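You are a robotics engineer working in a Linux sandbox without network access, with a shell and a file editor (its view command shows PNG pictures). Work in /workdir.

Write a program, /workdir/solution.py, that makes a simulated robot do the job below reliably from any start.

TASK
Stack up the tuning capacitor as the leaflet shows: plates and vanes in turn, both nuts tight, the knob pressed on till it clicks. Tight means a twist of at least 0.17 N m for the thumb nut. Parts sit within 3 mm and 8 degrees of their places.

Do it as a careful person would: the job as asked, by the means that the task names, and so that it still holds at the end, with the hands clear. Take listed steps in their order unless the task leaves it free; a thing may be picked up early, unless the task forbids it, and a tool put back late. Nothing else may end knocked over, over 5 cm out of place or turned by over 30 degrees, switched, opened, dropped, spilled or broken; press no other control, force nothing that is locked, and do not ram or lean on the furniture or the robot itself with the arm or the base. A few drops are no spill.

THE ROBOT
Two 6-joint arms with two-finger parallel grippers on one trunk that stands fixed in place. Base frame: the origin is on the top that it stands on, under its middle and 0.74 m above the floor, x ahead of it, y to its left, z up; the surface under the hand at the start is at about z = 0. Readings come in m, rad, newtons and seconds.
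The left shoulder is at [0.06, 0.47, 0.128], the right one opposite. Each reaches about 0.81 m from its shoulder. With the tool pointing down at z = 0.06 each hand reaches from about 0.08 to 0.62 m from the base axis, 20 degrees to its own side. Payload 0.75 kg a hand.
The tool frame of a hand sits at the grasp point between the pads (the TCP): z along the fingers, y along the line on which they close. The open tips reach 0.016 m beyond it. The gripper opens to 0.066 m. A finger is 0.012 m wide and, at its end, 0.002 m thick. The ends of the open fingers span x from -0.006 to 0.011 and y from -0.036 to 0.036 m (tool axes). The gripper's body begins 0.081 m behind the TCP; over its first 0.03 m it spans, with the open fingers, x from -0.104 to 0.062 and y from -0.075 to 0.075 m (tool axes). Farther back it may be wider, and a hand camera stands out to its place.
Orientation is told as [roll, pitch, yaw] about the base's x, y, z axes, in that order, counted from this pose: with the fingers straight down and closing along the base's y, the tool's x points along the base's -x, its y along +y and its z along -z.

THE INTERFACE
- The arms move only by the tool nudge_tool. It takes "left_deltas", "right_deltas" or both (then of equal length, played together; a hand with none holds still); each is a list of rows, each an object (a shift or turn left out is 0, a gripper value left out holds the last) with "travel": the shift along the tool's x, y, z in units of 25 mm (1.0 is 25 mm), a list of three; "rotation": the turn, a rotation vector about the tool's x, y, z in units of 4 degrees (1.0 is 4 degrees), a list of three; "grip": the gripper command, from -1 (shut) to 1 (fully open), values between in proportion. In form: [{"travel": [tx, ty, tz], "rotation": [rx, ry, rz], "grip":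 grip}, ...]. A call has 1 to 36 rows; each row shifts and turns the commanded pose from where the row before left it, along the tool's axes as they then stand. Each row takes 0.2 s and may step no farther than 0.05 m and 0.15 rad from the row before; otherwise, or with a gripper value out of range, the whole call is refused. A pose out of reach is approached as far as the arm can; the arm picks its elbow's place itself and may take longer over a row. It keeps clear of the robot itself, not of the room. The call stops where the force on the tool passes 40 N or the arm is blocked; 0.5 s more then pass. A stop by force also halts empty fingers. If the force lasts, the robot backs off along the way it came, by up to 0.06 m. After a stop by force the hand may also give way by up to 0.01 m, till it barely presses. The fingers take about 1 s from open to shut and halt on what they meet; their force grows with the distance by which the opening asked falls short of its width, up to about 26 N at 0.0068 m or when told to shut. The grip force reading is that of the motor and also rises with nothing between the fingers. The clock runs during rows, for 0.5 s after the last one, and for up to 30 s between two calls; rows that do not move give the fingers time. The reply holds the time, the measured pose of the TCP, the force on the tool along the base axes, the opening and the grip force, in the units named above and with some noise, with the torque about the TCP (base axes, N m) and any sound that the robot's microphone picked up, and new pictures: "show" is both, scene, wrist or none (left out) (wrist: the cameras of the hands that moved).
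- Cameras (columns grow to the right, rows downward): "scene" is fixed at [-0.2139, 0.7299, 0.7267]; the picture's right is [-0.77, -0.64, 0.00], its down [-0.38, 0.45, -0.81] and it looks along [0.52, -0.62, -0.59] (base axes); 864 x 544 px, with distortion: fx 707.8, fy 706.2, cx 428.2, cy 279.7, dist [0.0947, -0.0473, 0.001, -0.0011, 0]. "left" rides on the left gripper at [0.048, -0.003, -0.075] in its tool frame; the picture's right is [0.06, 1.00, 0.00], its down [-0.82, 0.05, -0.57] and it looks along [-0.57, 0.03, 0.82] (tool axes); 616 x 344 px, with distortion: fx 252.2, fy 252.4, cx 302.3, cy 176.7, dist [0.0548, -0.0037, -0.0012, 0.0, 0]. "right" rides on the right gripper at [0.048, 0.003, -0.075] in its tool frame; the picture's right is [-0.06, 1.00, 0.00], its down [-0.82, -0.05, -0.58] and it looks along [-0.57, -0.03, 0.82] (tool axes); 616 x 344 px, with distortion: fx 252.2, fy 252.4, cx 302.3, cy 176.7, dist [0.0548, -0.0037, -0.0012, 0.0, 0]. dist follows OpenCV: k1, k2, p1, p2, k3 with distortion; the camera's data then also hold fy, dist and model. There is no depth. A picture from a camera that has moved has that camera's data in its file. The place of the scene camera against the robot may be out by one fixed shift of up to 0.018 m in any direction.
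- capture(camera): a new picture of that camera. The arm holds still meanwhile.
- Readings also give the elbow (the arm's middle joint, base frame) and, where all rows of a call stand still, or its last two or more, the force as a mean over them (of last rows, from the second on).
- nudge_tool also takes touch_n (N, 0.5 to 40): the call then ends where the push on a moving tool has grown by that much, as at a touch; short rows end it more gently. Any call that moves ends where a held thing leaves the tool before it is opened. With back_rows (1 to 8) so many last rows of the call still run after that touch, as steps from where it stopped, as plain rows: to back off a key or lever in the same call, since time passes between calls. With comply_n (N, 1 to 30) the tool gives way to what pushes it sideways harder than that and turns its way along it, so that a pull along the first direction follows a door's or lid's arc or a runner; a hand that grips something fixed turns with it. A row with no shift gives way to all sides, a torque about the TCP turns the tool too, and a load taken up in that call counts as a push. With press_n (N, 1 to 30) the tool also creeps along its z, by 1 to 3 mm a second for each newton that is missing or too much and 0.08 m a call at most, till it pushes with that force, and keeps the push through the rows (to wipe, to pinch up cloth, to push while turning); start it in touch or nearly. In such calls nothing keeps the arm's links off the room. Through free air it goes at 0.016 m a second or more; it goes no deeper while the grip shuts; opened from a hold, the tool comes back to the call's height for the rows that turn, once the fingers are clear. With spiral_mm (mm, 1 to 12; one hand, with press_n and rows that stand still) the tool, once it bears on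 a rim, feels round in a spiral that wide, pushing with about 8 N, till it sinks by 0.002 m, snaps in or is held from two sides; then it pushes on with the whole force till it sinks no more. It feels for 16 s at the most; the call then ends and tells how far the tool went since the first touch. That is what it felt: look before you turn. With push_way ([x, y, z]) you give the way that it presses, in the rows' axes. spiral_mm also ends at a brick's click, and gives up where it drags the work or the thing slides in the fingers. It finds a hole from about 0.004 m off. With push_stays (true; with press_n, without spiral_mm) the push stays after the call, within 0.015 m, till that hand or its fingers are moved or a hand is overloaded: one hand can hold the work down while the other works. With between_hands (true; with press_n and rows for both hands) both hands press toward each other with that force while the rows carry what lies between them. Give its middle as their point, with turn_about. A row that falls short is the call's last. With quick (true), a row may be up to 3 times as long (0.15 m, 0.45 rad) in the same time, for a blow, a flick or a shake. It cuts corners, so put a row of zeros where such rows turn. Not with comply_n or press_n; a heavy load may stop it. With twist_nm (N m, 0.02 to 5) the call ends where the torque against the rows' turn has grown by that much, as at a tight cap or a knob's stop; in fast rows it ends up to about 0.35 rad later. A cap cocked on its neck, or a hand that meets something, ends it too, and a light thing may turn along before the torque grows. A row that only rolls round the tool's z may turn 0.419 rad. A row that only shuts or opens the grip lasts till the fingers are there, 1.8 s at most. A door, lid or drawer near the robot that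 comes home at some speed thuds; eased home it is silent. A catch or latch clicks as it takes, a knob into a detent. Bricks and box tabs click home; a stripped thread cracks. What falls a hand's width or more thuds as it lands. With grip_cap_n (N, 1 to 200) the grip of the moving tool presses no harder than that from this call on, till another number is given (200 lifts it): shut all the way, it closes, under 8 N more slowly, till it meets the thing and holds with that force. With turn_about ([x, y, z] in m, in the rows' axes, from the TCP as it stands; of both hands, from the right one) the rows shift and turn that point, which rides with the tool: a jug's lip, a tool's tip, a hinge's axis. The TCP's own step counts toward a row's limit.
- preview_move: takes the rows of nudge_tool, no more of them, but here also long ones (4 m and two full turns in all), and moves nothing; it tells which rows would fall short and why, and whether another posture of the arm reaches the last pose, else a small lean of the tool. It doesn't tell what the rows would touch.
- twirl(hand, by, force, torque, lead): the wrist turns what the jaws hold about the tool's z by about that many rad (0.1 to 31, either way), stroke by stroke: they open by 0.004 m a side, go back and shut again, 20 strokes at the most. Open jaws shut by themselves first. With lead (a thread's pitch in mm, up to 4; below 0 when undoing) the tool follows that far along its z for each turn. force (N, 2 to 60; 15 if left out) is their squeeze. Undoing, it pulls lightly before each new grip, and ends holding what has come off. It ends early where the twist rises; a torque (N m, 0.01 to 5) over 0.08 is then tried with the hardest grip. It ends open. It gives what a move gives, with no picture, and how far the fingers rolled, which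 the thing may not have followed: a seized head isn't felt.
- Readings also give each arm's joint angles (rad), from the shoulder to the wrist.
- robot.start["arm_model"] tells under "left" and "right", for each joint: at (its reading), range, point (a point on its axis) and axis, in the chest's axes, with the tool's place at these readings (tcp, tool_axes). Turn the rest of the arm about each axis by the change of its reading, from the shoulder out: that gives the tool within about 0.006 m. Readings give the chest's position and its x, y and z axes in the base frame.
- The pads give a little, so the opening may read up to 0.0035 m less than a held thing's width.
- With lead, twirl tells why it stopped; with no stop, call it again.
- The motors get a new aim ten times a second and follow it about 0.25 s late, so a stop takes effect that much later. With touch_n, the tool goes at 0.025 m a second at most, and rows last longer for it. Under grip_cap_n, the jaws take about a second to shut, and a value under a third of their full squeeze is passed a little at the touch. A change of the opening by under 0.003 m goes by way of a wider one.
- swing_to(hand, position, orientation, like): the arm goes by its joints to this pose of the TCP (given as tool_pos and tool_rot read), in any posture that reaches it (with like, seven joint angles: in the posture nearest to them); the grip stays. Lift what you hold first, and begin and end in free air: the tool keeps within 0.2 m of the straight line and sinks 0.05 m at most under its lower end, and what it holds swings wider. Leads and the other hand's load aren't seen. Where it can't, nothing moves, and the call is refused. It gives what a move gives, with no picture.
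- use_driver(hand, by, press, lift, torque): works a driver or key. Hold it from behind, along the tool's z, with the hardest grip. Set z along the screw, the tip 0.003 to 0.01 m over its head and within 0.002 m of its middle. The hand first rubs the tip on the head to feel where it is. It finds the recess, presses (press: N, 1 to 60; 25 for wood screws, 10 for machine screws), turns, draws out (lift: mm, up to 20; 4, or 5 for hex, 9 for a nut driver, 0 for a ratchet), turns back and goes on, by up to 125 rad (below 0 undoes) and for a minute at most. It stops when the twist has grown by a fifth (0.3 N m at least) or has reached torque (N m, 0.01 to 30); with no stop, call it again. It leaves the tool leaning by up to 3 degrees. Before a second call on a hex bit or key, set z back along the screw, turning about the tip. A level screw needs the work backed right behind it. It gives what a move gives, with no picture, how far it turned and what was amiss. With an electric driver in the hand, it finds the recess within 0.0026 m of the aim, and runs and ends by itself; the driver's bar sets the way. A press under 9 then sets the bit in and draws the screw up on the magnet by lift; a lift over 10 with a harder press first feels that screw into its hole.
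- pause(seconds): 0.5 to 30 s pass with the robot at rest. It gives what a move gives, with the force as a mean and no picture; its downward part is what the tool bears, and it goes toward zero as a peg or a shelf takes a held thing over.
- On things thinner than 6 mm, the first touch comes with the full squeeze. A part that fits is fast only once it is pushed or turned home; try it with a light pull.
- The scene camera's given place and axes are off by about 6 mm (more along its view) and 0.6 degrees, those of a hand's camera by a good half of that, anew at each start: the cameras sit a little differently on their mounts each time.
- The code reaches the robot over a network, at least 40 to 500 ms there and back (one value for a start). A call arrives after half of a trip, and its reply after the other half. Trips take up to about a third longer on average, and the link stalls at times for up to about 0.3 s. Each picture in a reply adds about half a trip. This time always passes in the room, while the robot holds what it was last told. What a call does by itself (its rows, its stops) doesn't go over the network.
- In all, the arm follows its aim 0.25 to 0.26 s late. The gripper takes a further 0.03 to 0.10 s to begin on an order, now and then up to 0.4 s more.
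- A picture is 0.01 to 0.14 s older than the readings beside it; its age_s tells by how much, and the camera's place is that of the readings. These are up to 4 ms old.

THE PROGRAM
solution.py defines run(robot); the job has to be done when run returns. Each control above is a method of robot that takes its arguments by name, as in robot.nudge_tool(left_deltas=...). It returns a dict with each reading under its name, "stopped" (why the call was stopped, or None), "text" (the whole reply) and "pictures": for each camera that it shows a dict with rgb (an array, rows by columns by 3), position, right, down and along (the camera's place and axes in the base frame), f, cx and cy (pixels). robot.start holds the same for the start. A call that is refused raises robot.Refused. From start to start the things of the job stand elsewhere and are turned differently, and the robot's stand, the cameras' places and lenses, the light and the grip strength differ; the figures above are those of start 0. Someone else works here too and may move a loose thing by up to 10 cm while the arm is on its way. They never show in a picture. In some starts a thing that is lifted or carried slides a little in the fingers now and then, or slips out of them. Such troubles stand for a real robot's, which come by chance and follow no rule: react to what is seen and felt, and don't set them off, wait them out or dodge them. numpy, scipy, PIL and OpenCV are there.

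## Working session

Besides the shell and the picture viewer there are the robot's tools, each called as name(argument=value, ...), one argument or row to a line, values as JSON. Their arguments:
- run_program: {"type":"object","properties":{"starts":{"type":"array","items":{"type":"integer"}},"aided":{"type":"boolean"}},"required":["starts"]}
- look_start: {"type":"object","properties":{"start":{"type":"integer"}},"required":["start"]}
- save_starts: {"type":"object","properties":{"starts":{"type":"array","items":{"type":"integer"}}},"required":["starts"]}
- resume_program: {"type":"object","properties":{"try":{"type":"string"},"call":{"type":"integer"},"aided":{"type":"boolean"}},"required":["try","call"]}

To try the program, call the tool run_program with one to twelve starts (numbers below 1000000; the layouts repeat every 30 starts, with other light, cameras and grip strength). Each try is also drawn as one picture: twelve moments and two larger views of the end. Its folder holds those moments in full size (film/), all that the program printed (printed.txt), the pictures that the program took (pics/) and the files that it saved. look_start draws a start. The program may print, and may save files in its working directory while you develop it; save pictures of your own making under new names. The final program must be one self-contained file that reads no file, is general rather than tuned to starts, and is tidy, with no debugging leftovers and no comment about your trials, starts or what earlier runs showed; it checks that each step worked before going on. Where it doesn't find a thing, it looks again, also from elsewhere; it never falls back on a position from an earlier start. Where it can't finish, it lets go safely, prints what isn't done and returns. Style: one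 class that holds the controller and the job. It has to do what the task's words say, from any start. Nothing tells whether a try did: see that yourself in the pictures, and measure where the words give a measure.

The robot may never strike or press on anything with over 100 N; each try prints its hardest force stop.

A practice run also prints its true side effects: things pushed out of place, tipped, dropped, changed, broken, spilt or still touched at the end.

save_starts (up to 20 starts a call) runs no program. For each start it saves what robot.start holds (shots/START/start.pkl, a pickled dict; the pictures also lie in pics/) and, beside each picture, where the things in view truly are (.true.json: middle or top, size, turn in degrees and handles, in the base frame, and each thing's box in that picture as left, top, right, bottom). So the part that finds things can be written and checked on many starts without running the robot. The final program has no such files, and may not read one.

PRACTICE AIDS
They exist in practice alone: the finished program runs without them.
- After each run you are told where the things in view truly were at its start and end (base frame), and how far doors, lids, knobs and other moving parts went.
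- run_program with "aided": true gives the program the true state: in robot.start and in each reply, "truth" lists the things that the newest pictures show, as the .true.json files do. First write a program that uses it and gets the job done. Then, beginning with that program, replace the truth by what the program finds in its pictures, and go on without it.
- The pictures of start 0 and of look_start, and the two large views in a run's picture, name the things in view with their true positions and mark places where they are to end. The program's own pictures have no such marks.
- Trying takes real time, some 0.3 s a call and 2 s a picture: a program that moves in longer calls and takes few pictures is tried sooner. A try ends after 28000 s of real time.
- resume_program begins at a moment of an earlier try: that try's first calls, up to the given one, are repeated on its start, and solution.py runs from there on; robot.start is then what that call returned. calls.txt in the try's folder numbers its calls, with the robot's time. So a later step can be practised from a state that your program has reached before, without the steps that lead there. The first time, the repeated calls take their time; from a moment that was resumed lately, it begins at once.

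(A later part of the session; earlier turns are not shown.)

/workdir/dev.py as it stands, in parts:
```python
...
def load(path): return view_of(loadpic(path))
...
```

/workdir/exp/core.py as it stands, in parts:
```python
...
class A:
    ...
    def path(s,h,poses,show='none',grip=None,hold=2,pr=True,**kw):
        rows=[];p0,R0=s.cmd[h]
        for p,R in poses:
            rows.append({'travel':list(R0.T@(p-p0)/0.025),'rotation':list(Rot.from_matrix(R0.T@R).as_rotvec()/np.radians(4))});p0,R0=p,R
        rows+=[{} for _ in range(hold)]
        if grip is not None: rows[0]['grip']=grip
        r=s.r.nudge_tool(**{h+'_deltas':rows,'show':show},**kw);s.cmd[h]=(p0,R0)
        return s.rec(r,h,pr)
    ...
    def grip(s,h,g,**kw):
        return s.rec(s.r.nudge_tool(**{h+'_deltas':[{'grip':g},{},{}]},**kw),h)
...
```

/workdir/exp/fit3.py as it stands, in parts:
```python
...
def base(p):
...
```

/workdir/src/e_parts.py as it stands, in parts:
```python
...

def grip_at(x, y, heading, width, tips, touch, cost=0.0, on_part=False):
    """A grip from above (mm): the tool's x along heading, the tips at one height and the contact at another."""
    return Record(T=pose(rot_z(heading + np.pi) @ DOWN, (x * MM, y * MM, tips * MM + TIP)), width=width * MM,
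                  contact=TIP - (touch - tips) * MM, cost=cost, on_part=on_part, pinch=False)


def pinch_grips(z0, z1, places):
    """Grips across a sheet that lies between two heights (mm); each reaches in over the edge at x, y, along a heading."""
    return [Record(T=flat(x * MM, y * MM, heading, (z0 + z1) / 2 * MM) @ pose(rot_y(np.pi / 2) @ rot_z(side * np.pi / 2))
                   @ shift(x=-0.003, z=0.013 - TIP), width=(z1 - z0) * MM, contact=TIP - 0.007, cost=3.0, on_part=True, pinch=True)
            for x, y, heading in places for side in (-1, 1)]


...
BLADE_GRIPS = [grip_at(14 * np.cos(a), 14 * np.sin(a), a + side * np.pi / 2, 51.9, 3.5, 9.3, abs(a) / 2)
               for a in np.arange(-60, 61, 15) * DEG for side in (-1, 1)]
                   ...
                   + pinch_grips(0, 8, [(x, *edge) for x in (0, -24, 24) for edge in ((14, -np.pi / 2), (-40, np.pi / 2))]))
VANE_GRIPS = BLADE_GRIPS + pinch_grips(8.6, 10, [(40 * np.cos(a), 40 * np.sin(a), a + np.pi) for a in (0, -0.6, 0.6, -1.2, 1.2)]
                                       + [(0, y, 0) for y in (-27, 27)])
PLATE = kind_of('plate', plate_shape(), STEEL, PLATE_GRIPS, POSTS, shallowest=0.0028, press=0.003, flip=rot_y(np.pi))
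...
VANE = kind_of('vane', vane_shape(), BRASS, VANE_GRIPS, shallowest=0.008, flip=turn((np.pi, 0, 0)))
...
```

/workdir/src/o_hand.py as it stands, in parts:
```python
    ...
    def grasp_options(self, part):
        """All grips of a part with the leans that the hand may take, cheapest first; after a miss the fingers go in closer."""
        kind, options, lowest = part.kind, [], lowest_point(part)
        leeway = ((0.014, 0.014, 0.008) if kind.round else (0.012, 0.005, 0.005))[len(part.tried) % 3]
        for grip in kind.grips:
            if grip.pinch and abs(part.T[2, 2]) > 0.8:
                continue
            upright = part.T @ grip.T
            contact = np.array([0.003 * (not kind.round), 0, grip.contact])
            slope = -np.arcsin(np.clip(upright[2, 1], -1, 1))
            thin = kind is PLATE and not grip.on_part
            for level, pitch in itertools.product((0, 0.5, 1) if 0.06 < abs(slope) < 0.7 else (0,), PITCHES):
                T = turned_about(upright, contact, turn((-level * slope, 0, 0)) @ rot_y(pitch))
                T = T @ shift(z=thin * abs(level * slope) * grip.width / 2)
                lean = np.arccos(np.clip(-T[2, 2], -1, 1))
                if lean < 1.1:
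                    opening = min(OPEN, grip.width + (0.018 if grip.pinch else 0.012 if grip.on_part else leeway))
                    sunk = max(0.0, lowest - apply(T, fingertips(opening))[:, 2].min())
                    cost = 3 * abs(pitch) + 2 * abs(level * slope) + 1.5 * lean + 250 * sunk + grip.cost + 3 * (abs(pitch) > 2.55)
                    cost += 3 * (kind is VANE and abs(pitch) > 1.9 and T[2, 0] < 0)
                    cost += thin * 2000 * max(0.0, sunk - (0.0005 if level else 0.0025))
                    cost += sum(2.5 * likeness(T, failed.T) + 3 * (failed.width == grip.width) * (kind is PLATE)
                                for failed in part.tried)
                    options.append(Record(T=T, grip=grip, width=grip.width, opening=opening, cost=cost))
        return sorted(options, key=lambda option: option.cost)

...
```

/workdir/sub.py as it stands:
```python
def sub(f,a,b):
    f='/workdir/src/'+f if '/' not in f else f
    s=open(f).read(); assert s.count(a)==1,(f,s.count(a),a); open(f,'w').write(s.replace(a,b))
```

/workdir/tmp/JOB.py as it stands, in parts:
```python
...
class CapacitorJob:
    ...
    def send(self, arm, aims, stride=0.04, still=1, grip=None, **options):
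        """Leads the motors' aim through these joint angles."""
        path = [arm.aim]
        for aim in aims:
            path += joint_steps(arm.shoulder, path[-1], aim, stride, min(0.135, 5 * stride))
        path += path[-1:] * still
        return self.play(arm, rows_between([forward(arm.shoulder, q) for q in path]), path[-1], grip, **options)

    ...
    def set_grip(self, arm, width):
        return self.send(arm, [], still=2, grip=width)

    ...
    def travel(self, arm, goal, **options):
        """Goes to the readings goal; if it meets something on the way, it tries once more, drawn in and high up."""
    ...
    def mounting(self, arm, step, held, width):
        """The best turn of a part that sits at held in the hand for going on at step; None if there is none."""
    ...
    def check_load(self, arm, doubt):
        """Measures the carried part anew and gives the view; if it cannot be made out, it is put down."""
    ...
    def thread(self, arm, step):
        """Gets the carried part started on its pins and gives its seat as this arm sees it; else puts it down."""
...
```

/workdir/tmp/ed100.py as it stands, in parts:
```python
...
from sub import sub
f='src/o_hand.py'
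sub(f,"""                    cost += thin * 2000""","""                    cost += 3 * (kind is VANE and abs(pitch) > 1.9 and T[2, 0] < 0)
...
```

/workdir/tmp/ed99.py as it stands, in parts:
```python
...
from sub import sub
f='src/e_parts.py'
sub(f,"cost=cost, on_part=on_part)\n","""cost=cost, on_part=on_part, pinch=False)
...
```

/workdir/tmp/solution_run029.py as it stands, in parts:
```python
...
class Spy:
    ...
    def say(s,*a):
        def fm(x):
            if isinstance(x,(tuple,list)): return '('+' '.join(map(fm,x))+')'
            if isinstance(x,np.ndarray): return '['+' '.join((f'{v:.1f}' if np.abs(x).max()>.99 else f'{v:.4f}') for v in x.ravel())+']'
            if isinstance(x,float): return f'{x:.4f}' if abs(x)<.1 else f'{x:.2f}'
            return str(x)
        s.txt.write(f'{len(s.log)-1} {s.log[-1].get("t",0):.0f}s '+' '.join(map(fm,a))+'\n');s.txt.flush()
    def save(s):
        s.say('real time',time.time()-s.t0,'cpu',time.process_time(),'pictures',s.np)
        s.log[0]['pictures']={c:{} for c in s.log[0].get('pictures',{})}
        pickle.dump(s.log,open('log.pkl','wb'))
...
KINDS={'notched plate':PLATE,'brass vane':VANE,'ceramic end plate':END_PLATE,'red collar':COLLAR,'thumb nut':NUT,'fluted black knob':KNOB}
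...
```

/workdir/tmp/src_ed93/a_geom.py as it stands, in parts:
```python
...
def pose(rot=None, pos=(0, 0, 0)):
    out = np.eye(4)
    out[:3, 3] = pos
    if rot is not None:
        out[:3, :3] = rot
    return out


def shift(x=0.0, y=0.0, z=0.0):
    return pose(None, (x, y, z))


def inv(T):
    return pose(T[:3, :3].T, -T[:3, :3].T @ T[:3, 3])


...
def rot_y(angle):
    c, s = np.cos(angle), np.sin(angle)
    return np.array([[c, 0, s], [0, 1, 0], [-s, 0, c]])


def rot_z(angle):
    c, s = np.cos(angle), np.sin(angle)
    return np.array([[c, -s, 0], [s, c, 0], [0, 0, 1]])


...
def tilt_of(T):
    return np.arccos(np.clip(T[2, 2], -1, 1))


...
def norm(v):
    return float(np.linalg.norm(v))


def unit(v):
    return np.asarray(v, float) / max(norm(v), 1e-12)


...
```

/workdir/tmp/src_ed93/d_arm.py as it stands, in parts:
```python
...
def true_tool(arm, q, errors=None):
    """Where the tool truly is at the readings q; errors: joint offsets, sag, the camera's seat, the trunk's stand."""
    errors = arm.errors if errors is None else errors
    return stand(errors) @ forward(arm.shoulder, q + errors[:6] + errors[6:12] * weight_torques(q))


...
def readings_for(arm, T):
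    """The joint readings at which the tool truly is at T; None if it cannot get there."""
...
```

```bash
cd /workdir; python3 - <<'EOF'
import glob,re
for d in sorted(glob.glob('runs/0[23][0-9]_*')):
    if int(d[5:8])<26: continue
    try: T=open(d+'/trace.txt').read().split('\n')
    except: continue
    last=None;kind=None
    for i,l in enumerate(T):
        w=l.split()
        if len(w)>4 and w[2]=='=====': kind=w[4]
        if len(w)>5 and w[2]=='grasp': last=w
        if len(w)>2 and w[2]=='shut' and last and float(last[5])>7.5:
            print(d[5:],w[0],kind,'grip',last[4],'cost',last[5],'lean',last[7],'|',T[i-1].split('] [')[-1][:22],'| shut',w[3],w[4],'|',' '.join(x.split(' ',2)[2][:28] for x in T[i+1:i+3] if x))
EOF
```

```text
027_start2 227 plate grip 10 cost 8.48 lean 7.56 | -0.6 -0.3 -10.1 -0.7 - | shut 0.0447 0.0443 | load (0.32 245 [-0.1 -3.4 -4 load (0.75 243 [4.1 -1.2 -14
029_start148 241 vane grip 13 cost 9.94 lean 38.15 | -5.9 -0.7 -2.7 -0.2 -1 | shut 0.0498 0.0519 | load (0.75 133 [3.6 -5.7 3.0 put down vane [0.1711 0.0425
029_start148 261 vane grip 11 cost 9.83 lean 37.99 | -0.7 -6.7 -7.4 19.6 -8 | shut 0.0646 0.0519 | ===== 7 vane 3 grasp right 7 10.28 16.87 38
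029_start148 269 vane grip 7 cost 10.30 lean 38.27 | 1.9 -1.1 -9.2 7.8 -7.1 | shut 0.0549 0.0519 | ===== 7 vane 4 grasp right 8 12.99 17.69 26
029_start148 279 vane grip 3 cost 10.58 lean 38.39 | -1.5 0.7 -4.6 -3.9 -2. | shut 0.0511 0.0519 | load (0.81 123 [0.0 -0.3 1.6 put down vane [0.1536 0.0360
030_start200 164 plate grip 2 cost 8.95 lean 39.38 | -2.6 -7.1 -18.4 47.6 2 | shut 0.0557 0.0443 | ===== 4 plate 3 grasp right 26 10.26 15.97 2
030_start227 262 vane grip 9 cost 13.14 lean 10.51 | -0.5 1.0 -4.3 1.1 6.4  | shut 0.0509 0.0519 | load (0.87 129 [-0.1 -0.5 -0 put down vane [0.4204 -0.147
030_start227 275 vane grip 7 cost 9.81 lean 38.47 | -5.4 1.5 -3.7 -5.6 -8. | shut 0.0504 0.0519 | load (0.74 137 [-1.2 -5.7 2. put down vane [0.1083 0.1228
030_start227 294 vane grip 4 cost 9.95 lean 38.36 | -5.7 -0.5 -2.7 -1.4 -5 | shut 0.0498 0.0519 | load (0.59 133 [3.3 6.5 3.2  put down vane [0.0777 -0.196
```

```bash
cd /workdir; cat > tmp/ed101.py <<'EOF'
import sys; sys.path.insert(0,'/workdir')
from sub import sub
f='src/o_hand.py'
sub(f,"cost += 3 * (kind is VANE and abs(pitch) > 1.9 and T[2, 0] < 0)","cost += 3 * (abs(pitch) > 1.9 and T[2, 0] < 0)")
sub(f,"if grip.pinch and abs(part.T[2, 2]) > 0.8:","if not grip.tilts[0] <= tilt_of(part.T) <= grip.tilts[1]:")
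f='src/e_parts.py'
sub(f,"def grip_at(x, y, heading, width, tips, touch, cost=0.0, on_part=False):","def grip_at(x, y, heading, width, tips, touch, cost=0.0, on_part=False, tilts=(0, np.pi)):")
sub(f,"on_part=on_part, pinch=False)","on_part=on_part, tilts=tilts, pinch=False)")
sub(f,"on_part=True, pinch=True)","on_part=True,\n                   tilts=(0.6, 2.5), pinch=True)")
sub(f,"VANE_GRIPS = BLADE_GRIPS + pinch_grips(8.6, 10, [(40 * np.cos(a), 40 * np.sin(a), a + np.pi) for a in (0, -0.6, 0.6, -1.2, 1.2)]\n                                       + [(0, y, 0) for y in (-27, 27)])",
"""HUB_GRIPS = [grip_at(0, 0, a, 23.8, -1, 3, 0, True, (2.2, np.pi)) for a in np.arange(12) * np.pi / 6]
VANE_RIM = [(40 * np.cos(a), 40 * np.sin(a), a + np.pi) for a in (0, -0.6, 0.6, -1.2, 1.2)] + [(0, -27, 0), (0, 27, 0)]
VANE_GRIPS = BLADE_GRIPS + HUB_GRIPS + pinch_grips(8.6, 10, VANE_RIM)""")
EOF
python3 tmp/ed101.py; grep -n -A3 "^def tilt_of" src/a_geom.py; python3 tmp/t34.py v 14 > tmp/o1.txt 2>&1 & python3 tmp/t34.py p 14; wait; cat tmp/o1.txt; python3 tmp/t33.py 215 204
```

```text
74:def tilt_of(T):
75-    return np.arccos(np.clip(T[2, 2], -1, 1))
76-
77-
[0.29 0.41] left grip 1 cost 8.4 13.7 lean 38 xup 0.6 tipz 2.0 down (66, 0, 76) cpu 0
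[ 0.44 -0.17] right grip 3 cost 9.2 15.5 lean 38 xup 0.6 tipz 2.0 down (66, 45, 76) cpu 2
[ 0.4  -0.08] right grip 1 cost 8.4 14.0 lean 38 xup 0.6 tipz 2.0 down (66, 0, 76) cpu 0
[0.13 0.23] left grip 2 cost 8.4 13.7 lean 38 xup 0.6 tipz 2.0 down (66, 0, 76) cpu 0
[0.23 0.26] left grip 0 cost 9.2 14.5 lean 38 xup 0.6 tipz 2.0 down (66, 45, 76) cpu 3
[ 0.27 -0.33] right grip 2 cost 8.4 13.7 lean 38 xup 0.6 tipz 2.0 down (66, 0, 76) cpu 0
[ 0.19 -0.21] right grip 5 cost 8.7 14.2 lean 38 xup 0.6 tipz 2.0 down (66, 0, 76) cpu 0
[0.45 0.42] left grip 2 cost 8.4 13.8 lean 38 xup 0.6 tipz 2.0 down (66, 0, 76) cpu 0
[ 0.3 -0.2] right grip 1 cost 8.4 13.7 lean 38 xup 0.6 tipz 2.0 down (66, 0, 76) cpu 0
[0.45 0.01] right grip 4 cost 9.5 15.4 lean 38 xup 0.6 tipz 2.0 down (66, 45, 76) cpu 2
[0.33 0.25] left grip 2 cost 8.4 13.7 lean 38 xup 0.6 tipz 2.0 down (66, 0, 76) cpu 0
[ 0.43 -0.41] right grip 2 cost 8.4 13.7 lean 38 xup 0.6 tipz 2.0 down (66, 0, 76) cpu 0
[ 0.28 -0.39] right grip 2 cost 8.4 13.7 lean 38 xup 0.6 tipz 2.0 down (66, 0, 76) cpu 0
[0.41 0.08] left grip 1 cost 8.4 14.0 lean 38 xup 0.6 tipz 2.0 down (66, 0, 76) cpu 0
[0.29 0.41] left grip 23 cost 8.4 13.0 lean 36 xup 0.6 tipz 2.9 down (66, 30, 76) cpu 1
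[ 0.44 -0.17] right grip 26 cost 8.4 13.3 lean 37 xup 0.6 tipz 2.6 down (66, 30, 76) cpu 1
[ 0.4  -0.08] left grip 22 cost 8.4 13.5 lean 37 xup 0.6 tipz 2.6 down (66, 30, 76) cpu 2
[0.13 0.23] left grip 24 cost 8.4 13.0 lean 36 xup 0.6 tipz 3.1 down (66, 30, 76) cpu 2
[0.23 0.26] left grip 23 cost 8.4 12.9 lean 36 xup 0.6 tipz 2.9 down (66, 30, 76) cpu 1
[ 0.27 -0.33] right grip 24 cost 8.4 12.9 lean 36 xup 0.6 tipz 3.1 down (66, 30, 76) cpu 1
[ 0.19 -0.21] right grip 23 cost 8.4 13.1 lean 36 xup 0.6 tipz 2.9 down (66, 30, 76) cpu 2
[0.45 0.42] left grip 24 cost 8.4 13.0 lean 36 xup 0.6 tipz 3.1 down (66, 30, 76) cpu 1
[ 0.3 -0.2] right grip 23 cost 8.4 13.2 lean 36 xup 0.6 tipz 2.9 down (66, 30, 76) cpu 1
[0.45 0.01] right grip 23 cost 8.4 13.4 lean 36 xup 0.6 tipz 2.9 down (66, 30, 76) cpu 1
[0.33 0.25] left grip 24 cost 8.4 13.0 lean 36 xup 0.6 tipz 3.1 down (66, 30, 76) cpu 1
[ 0.43 -0.41] right grip 24 cost 8.4 12.9 lean 36 xup 0.6 tipz 3.1 down (66, 30, 76) cpu 2
[ 0.28 -0.39] right grip 24 cost 8.4 12.9 lean 36 xup 0.6 tipz 3.1 down (66, 30, 76) cpu 2
[0.41 0.08] right grip 24 cost 8.4 13.3 lean 36 xup 0.6 tipz 3.1 down (66, 30, 76) cpu 1
215 vane in base [ 39. -27.  30.] tilt 168 yaw 129
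   right grip 23 boss cost 8.1 12.7 lean 27 tip [-0.  0.  6.] gap [np.float64(3.2), np.float64(-0.9)] down tilt (66, 30) cpu 2
   right grip 25 boss cost 8.6 14.2 lean 38 tip [-1. -0.  6.] gap [np.float64(1.3), np.float64(3.4)] down tilt (66, 30) cpu 3
   right grip 27 boss cost 8.7 14.7 lean 47 tip [ 0. -1.  6.] gap [np.float64(1.6), np.float64(4.2)] down tilt (66, 30) cpu 3
204 vane in base [  54. -130.   11.] tilt 172 yaw 71
   right grip 28 boss cost 8.3 12.7 lean 33 tip [ 0. -0.  6.] gap [np.float64(46.8), np.float64(46.8)] down tilt (66, 45) cpu 3
   right grip 18 boss cost 8.2 12.9 lean 30 tip [1. 0. 6.] gap [np.float64(29.6), np.float64(32.9)] down tilt (66, 60) cpu 3
   right grip 19 boss cost 8.8 13.5 lean 33 tip [0. 0. 6.] gap [np.float64(29.4), np.float64(29.5)] down tilt (66, 60) cpu 4
```

```bash
cd /workdir; python3 - <<'EOF'
from sub import sub
sub('src/e_parts.py',"23.8, -1, 3, 0, True,","23.8, -1, 3, 0.7 + 0.7 * np.cos(a), True,")
EOF
cat > exp/drop.py <<'EOF'
def run(robot):
    import traceback
    spy=Spy(robot);j=CapacitorJob(spy);spy.job=j;spy.cap=1500
    seed=int(abs(robot.start['left_tool_pos'][0]*1e4+robot.start['right_tool_pos'][1]*1e4));rng=np.random.default_rng(seed)
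    first=seed%4;done=set();thread=j.thread;j.say('FIRST',first)
    def faulty(arm,step):
        m=j.mounting(arm,step,arm.load.T,arm.load.width)
        if len(j.stack)<first or m is None or len(j.stack) in done: return thread(arm,step)
        done.add(len(j.stack))
        high=step.kind is VANE and rng.random()<.6
        T=j.base@step.seat@pose(rot_z(m.angle))@shift(z=step.mouth-step.seat[2,3]+(.1 if high else .03))@inv(arm.load.T)
        way=unit((true_tool(arm,arm.q)-T)[:3,3]*(1,1,0))*(.15 if high else rng.choice([.004,.01,.02]))
        if step.kind is PLATE: way=j.base[:3,:3]@np.array([rng.uniform(-.01,.01),rng.choice([.004,.009,.012]),0])
        q=readings_for(arm,shift(*way)@T@pose(rot_y(.5*high)))
        if q is None: return thread(arm,step)
        j.travel(arm,q);w=arm.width;j.say('INJECT',step.kind.name,way*1e3)
        j.set_grip(arm,w+.005);j.set_grip(arm,0)
        j.send(arm,[],still=2,show='wrist');j.check_load(arm,.002)
        return thread(arm,step)
    j.thread=faulty
    astray=j.astray_in
    def told(views,kind):
        p=astray(views,kind)
        T={tuple(t['centre']):t for r in spy.log[-len(views)-1:] for t in r.get('truth') or [] if KINDS.get(t['name']) is kind and norm(np.subtract(t['centre'][:2],j.base[:2,3]))<.15}
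        j.say('TRUE',[(np.array(c),t['tilt']) for c,t in T.items() if t['tilt']>2 or c[2]<.02]);return p
    j.astray_in=told
    try: j.run()
    except BaseException: j.say(traceback.format_exc()[-300:])
    finally: spy.save()
EOF
./b.sh drop; cp -r src tmp/src_ed101
```

```text
(no output)
```

run_program(
  starts=[302,305,309,314,321,328],
  aided=true,
)

```text
start 302: the program ran to its end; ended at 616 s after 142 calls; force stops 1, the hardest at 44 N; side effects: none; picture: runs/031_start302/film.png
truly, at the start (base frame, m): capacitor base middle [0.378, 0.003, 0.051], turned -164.0 degrees; notched plate middle [0.337, 0.329, 0.02], turned -88.0 degrees; notched plate middle [0.167, 0.362, 0.006], turned -93.0 degrees; notched plate middle [0.279, 0.122, 0.006], turned 1.0 degrees; notched plate middle [0.429, 0.383, 0.019], turned 134.0 degrees; ceramic end plate middle [0.296, 0.217, 0.02], turned 12.0 degrees; brass vane middle [0.373, -0.148, 0.015], turned -1.0 degrees; brass vane middle [0.321, -0.386, 0.016], turned 97.0 degrees; brass vane middle [0.195, -0.042, 0.006], turned 77.0 degrees; brass vane middle [0.406, -0.376, 0.015], turned -4.0 degrees; red collar middle [0.347, -0.231, 0.014], turned 176.0 degrees; thumb nut middle [0.509, -0.258, 0.008], turned -61.0 degrees; thumb nut middle [0.149, 0.116, 0.007], turned -134.0 degrees; fluted black knob middle [0.154, -0.306, 0.01], turned -81.0 degrees; vane board middle [0.36, -0.266, 0.005], turned -90.0 degrees; plate board middle [0.343, 0.289, 0.008], turned -86.0 degrees
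truly, at the end (base frame, m): capacitor base middle [0.267, -0.008, 0.051], turned -165.0 degrees; notched plate middle [0.273, -0.089, 0.009], turned -156.0 degrees; notched plate middle [0.167, 0.362, 0.006], turned -93.0 degrees; notched plate middle [0.279, 0.122, 0.006], turned 1.0 degrees; notched plate middle [0.271, -0.021, 0.029], turned -165.0 degrees; ceramic end plate middle [0.299, 0.217, 0.02], turned 12.0 degrees; brass vane middle [0.374, -0.148, 0.015], turned -2.0 degrees; brass vane middle [0.321, -0.386, 0.016], turned 97.0 degrees; brass vane middle [0.119, -0.121, 0.006], turned 90.0 degrees; brass vane middle [0.406, -0.377, 0.015], turned -4.0 degrees; red collar middle [0.348, -0.23, 0.014], turned 176.0 degrees; thumb nut middle [0.51, -0.258, 0.008], turned -61.0 degrees; thumb nut middle [0.149, 0.116, 0.007], turned -134.0 degrees; fluted black knob middle [0.154, -0.306, 0.01], turned -81.0 degrees; yellow plug middle [0.246, 0.443, 0.007], turned -90.0 degrees; blue plug middle [0.246, -0.432, 0.007], turned -90.0 degrees
Not done: 'CapacitorJob' object has no attribute 'stack_truth'; still to go on: vane, plate, vane, plate, vane, plate, vane, end plate, collar, thumb nut, thumb nut, knob

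start 305: the program ran to its end; ended at 311 s after 85 calls; force stops 0; side effects: none; picture: runs/031_start305/film.png
truly, at the start (base frame, m): capacitor base middle [0.367, 0.095, 0.051], turned -93.0 degrees; notched plate middle [0.189, 0.373, 0.02], turned 65.0 degrees; notched plate middle [0.149, -0.021, 0.006], turned -130.0 degrees; notched plate middle [0.164, 0.13, 0.006], turned -110.0 degrees; notched plate middle [0.442, 0.375, 0.016], turned 44.0 degrees; ceramic end plate middle [0.367, 0.267, 0.02], turned -1.0 degrees; brass vane middle [0.52, -0.252, 0.006], turned 1.0 degrees; brass vane middle [0.412, -0.311, 0.015], turned 151.0 degrees; brass vane middle [0.117, -0.24, 0.006], turned -53.0 degrees; brass vane middle [0.404, -0.063, 0.006], turned 157.0 degrees; red collar middle [0.381, -0.229, 0.014], turned -166.0 degrees; thumb nut middle [0.254, 0.102, 0.007], turned 146.0 degrees; thumb nut middle [0.13, -0.167, 0.007], turned 179.0 degrees; fluted black knob middle [0.244, -0.036, 0.01], turned -84.0 degrees; vane board middle [0.32, -0.21, 0.005], turned -90.0 degrees; leaflet middle [0.581, 0.066, 0.133], turned -91.0 degrees
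truly, at the end (base frame, m): capacitor base middle [0.34, -0.003, 0.051], turned -93.0 degrees; notched plate middle [0.189, 0.373, 0.02], turned 65.0 degrees; notched plate middle [0.149, -0.021, 0.006], turned -130.0 degrees; notched plate middle [0.354, -0.004, 0.029], turned -93.0 degrees; notched plate middle [0.442, 0.375, 0.016], turned 44.0 degrees; ceramic end plate middle [0.367, 0.267, 0.02], turned -1.0 degrees; brass vane middle [0.52, -0.252, 0.006], turned 1.0 degrees; brass vane middle [0.412, -0.311, 0.015], turned 151.0 degrees; brass vane middle [0.117, -0.24, 0.006], turned -53.0 degrees; brass vane middle [0.513, -0.361, 0.006], turned 120.0 degrees; red collar middle [0.381, -0.229, 0.014], turned -166.0 degrees; thumb nut middle [0.254, 0.102, 0.007], turned 146.0 degrees; thumb nut middle [0.13, -0.167, 0.007], turned 179.0 degrees; fluted black knob middle [0.244, -0.036, 0.01], turned -84.0 degrees; blue test lead middle [0.319, -0.41, 0.003]; plate board middle [0.297, 0.343, 0.008], turned -91.0 degrees
Not done: 'CapacitorJob' object has no attribute 'stack_truth'; still to go on: vane, plate, vane, plate, vane, plate, vane, end plate, collar, thumb nut, thumb nut, knob

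start 309: the program ran to its end; ended at 219 s after 58 calls; force stops 0; side effects: none; picture: runs/031_start309/film.png
truly, at the start (base frame, m): capacitor base middle [0.182, -0.044, 0.051], turned 89.0 degrees; notched plate middle [0.299, 0.35, 0.022], turned 0.0 degrees; notched plate middle [0.376, 0.448, 0.011], turned 80.0 degrees; notched plate middle [0.45, 0.226, 0.021], turned 133.0 degrees; notched plate middle [0.193, 0.33, 0.006], turned -94.0 degrees; ceramic end plate middle [0.181, 0.198, 0.004], turned -92.0 degrees; brass vane middle [0.267, -0.281, 0.015], turned -119.0 degrees; brass vane middle [0.471, -0.337, 0.015], turned 22.0 degrees; brass vane middle [0.468, -0.082, 0.006], turned -77.0 degrees; brass vane middle [0.363, -0.284, 0.015], turned 179.0 degrees; red collar middle [0.36, 0.003, 0.005], turned 37.0 degrees; thumb nut middle [0.448, 0.071, 0.007], turned 86.0 degrees; thumb nut middle [0.174, -0.394, 0.007], turned -157.0 degrees; fluted black knob middle [0.37, -0.388, 0.019], turned -162.0 degrees; yellow test lead middle [0.369, 0.471, 0.003]; red test lead middle [0.369, 0.58, 0.003]
truly, at the end (base frame, m): capacitor base middle [0.182, -0.044, 0.051], turned 89.0 degrees; notched plate middle [0.169, -0.044, 0.029], turned 90.0 degrees; notched plate middle [0.376, 0.449, 0.011], turned 80.0 degrees; notched plate middle [0.45, 0.226, 0.021], turned 133.0 degrees; notched plate middle [0.193, 0.33, 0.006], turned -94.0 degrees; ceramic end plate middle [0.181, 0.198, 0.004], turned -92.0 degrees; brass vane middle [0.267, -0.281, 0.015], turned -119.0 degrees; brass vane middle [0.471, -0.337, 0.015], turned 22.0 degrees; brass vane middle [0.468, -0.082, 0.006], turned -77.0 degrees; brass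 vane middle [0.363, -0.284, 0.015], turned 179.0 degrees; red collar middle [0.36, 0.003, 0.005], turned 37.0 degrees; thumb nut middle [0.448, 0.071, 0.007], turned 86.0 degrees; thumb nut middle [0.174, -0.394, 0.007], turned -157.0 degrees; fluted black knob middle [0.37, -0.388, 0.019], turned -162.0 degrees; yellow plug middle [0.246, 0.443, 0.007], turned -90.0 degrees; blue plug middle [0.246, -0.432, 0.007], turned -90.0 degrees
Not done: 'CapacitorJob' object has no attribute 'stack_truth'; still to go on: vane, plate, vane, plate, vane, plate, vane, end plate, collar, thumb nut, thumb nut, knob

start 314: the program ran to its end; ended at 364 s after 88 calls; force stops 0; side effects: none; picture: runs/031_start314/film.png
truly, at the start (base frame, m): capacitor base middle [0.359, -0.009, 0.051], turned -90.0 degrees; notched plate middle [0.215, 0.389, 0.013], turned -94.0 degrees; notched plate middle [0.189, -0.025, 0.006], turned 149.0 degrees; notched plate middle [0.326, 0.439, 0.01], turned -153.0 degrees; notched plate middle [0.426, 0.221, 0.021], turned -144.0 degrees; ceramic end plate middle [0.181, 0.183, 0.012], turned -33.0 degrees; brass vane middle [0.336, -0.33, 0.015], turned -81.0 degrees; brass vane middle [0.334, -0.22, 0.015], turned 109.0 degrees; brass vane middle [0.157, -0.262, 0.006], turned -14.0 degrees; red collar middle [0.274, -0.419, 0.005], turned -33.0 degrees; thumb nut middle [0.32, -0.145, 0.016], turned -19.0 degrees; thumb nut middle [0.471, -0.049, 0.007], turned -37.0 degrees; fluted black knob middle [0.495, -0.126, 0.015], turned 29.0 degrees; vane board middle [0.37, -0.26, 0.005], turned -90.0 degrees; plate board middle [0.37, 0.268, 0.008], turned -93.0 degrees; leaflet middle [0.64, 0.016, 0.133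], turned -90.0 degrees
truly, at the end (base frame, m): capacitor base middle [0.322, -0.029, 0.051], turned -81.0 degrees; notched plate middle [0.215, 0.389, 0.013], turned -94.0 degrees; notched plate middle [0.336, -0.027, 0.029], turned -81.0 degrees; notched plate middle [0.326, 0.439, 0.01], turned -153.0 degrees; notched plate middle [0.426, 0.221, 0.021], turned -144.0 degrees; ceramic end plate middle [0.181, 0.183, 0.012], turned -33.0 degrees; brass vane middle [0.336, -0.33, 0.015], turned -81.0 degrees; brass vane middle [0.491, -0.315, 0.015], turned 52.0 degrees; brass vane middle [0.334, -0.22, 0.015], turned 109.0 degrees; brass vane middle [0.157, -0.262, 0.006], turned -14.0 degrees; red collar middle [0.274, -0.419, 0.005], turned -33.0 degrees; thumb nut middle [0.32, -0.145, 0.016], turned -19.0 degrees; thumb nut middle [0.471, -0.049, 0.007], turned -37.0 degrees; fluted black knob middle [0.495, -0.126, 0.015], turned 29.0 degrees; blue plug middle [0.282, -0.45, 0.007], turned -115.0 degrees; yellow plug middle [0.246, 0.443, 0.007], turned -89.0 degrees
Not done: 'CapacitorJob' object has no attribute 'stack_truth'; still to go on: vane, plate, vane, plate, vane, plate, vane, end plate, collar, thumb nut, thumb nut, knob

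start 321: the program ran to its end; ended at 470 s after 118 calls; force stops 0; side effects: none; picture: runs/031_start321/film.png
truly, at the start (base frame, m): capacitor base middle [0.373, 0.009, 0.051], turned -117.0 degrees; notched plate middle [0.219, 0.326, 0.015], turned 25.0 degrees; notched plate middle [0.188, 0.101, 0.006], turned -60.0 degrees; notched plate middle [0.299, 0.197, 0.022], turned 0.0 degrees; notched plate middle [0.456, 0.341, 0.021], turned -139.0 degrees; ceramic end plate middle [0.305, 0.426, 0.013], turned 0.0 degrees; brass vane middle [0.418, -0.13, 0.01], turned 89.0 degrees; brass vane middle [0.565, -0.289, 0.006], turned 63.0 degrees; brass vane middle [0.163, -0.228, 0.006], turned -109.0 degrees; brass vane middle [0.344, -0.237, 0.015], turned 40.0 degrees; red collar middle [0.173, -0.079, 0.005], turned -89.0 degrees; thumb nut middle [0.325, -0.124, 0.007], turned 67.0 degrees; thumb nut middle [0.268, -0.379, 0.016], turned 129.0 degrees; fluted black knob middle [0.468, -0.386, 0.017], turned -83.0 degrees; vane board middle [0.37, -0.26, 0.005], turned -90.0 degrees; blue test lead middle [0.369, -0.46, 0.003]
truly, at the end (base frame, m): capacitor base middle [0.289, 0.006, 0.051], turned -102.0 degrees; notched plate middle [0.219, 0.326, 0.015], turned 25.0 degrees; notched plate middle [0.302, 0.003, 0.029], turned -101.0 degrees; notched plate middle [0.299, 0.197, 0.022], turned 0.0 degrees; notched plate middle [0.456, 0.341, 0.021], turned -139.0 degrees; ceramic end plate middle [0.305, 0.426, 0.013], turned 0.0 degrees; brass vane middle [0.418, -0.13, 0.01], turned 89.0 degrees; brass vane middle [0.565, -0.289, 0.006], turned 63.0 degrees; brass vane middle [0.163, -0.228, 0.006], turned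 -109.0 degrees; brass vane middle [0.344, -0.237, 0.015], turned 40.0 degrees; red collar middle [0.173, -0.079, 0.005], turned -89.0 degrees; thumb nut middle [0.325, -0.124, 0.007], turned 67.0 degrees; thumb nut middle [0.268, -0.379, 0.016], turned 129.0 degrees; fluted black knob middle [0.468, -0.386, 0.017], turned -83.0 degrees; blue plug middle [0.246, -0.433, 0.007], turned -90.0 degrees; yellow plug middle [0.246, 0.442, 0.007], turned -90.0 degrees
Not done: 'CapacitorJob' object has no attribute 'stack_truth'; still to go on: vane, plate, vane, plate, vane, plate, vane, end plate, collar, thumb nut, thumb nut, knob

start 328: the program ran to its end; ended at 303 s after 72 calls; force stops 0; side effects: none; picture: runs/031_start328/film.png
truly, at the start (base frame, m): capacitor base middle [0.335, -0.047, 0.051], turned -10.0 degrees; notched plate middle [0.242, 0.375, 0.016], turned 103.0 degrees; notched plate middle [0.226, 0.19, 0.018], turned -155.0 degrees; notched plate middle [0.121, 0.127, 0.006], turned -95.0 degrees; notched plate middle [0.467, 0.31, 0.01], turned 94.0 degrees; ceramic end plate middle [0.394, 0.144, 0.019], turned 115.0 degrees; brass vane middle [0.192, -0.105, 0.006], turned 171.0 degrees; brass vane middle [0.445, -0.433, 0.015], turned -75.0 degrees; brass vane middle [0.255, -0.351, 0.015], turned -136.0 degrees; brass vane middle [0.529, -0.337, 0.006], turned 56.0 degrees; red collar middle [0.366, -0.181, 0.009], turned 0.0 degrees; thumb nut middle [0.187, -0.181, 0.008], turned -144.0 degrees; thumb nut middle [0.332, -0.346, 0.016], turned -155.0 degrees; fluted black knob middle [0.126, -0.258, 0.01], turned -146.0 degrees; vane board middle [0.32, -0.31, 0.005], turned -90.0 degrees; leaflet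 middle [0.583, -0.04, 0.133], turned -93.0 degrees
truly, at the end (base frame, m): capacitor base middle [0.324, -0.039, 0.051], turned -16.0 degrees; notched plate middle [0.242, 0.375, 0.016], turned 103.0 degrees; notched plate middle [0.226, 0.19, 0.018], turned -155.0 degrees; notched plate middle [0.328, -0.026, 0.029], turned -16.0 degrees; notched plate middle [0.467, 0.31, 0.01], turned 94.0 degrees; ceramic end plate middle [0.394, 0.144, 0.019], turned 115.0 degrees; brass vane middle [0.192, -0.105, 0.006], turned 171.0 degrees; brass vane middle [0.445, -0.433, 0.015], turned -75.0 degrees; brass vane middle [0.255, -0.351, 0.015], turned -136.0 degrees; brass vane middle [0.529, -0.337, 0.006], turned 56.0 degrees; red collar middle [0.366, -0.181, 0.009], turned 0.0 degrees; thumb nut middle [0.187, -0.181, 0.008], turned -144.0 degrees; thumb nut middle [0.332, -0.346, 0.016], turned -155.0 degrees; fluted black knob middle [0.126, -0.258, 0.01], turned -146.0 degrees; yellow test lead middle [0.313, 0.432, 0.003]; blue test lead middle [0.319, -0.51, 0.003]
Not done: 'CapacitorJob' object has no attribute 'stack_truth'; still to go on: vane, plate, vane, plate, vane, plate, vane, end plate, collar, thumb nut, thumb nut, knob
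```

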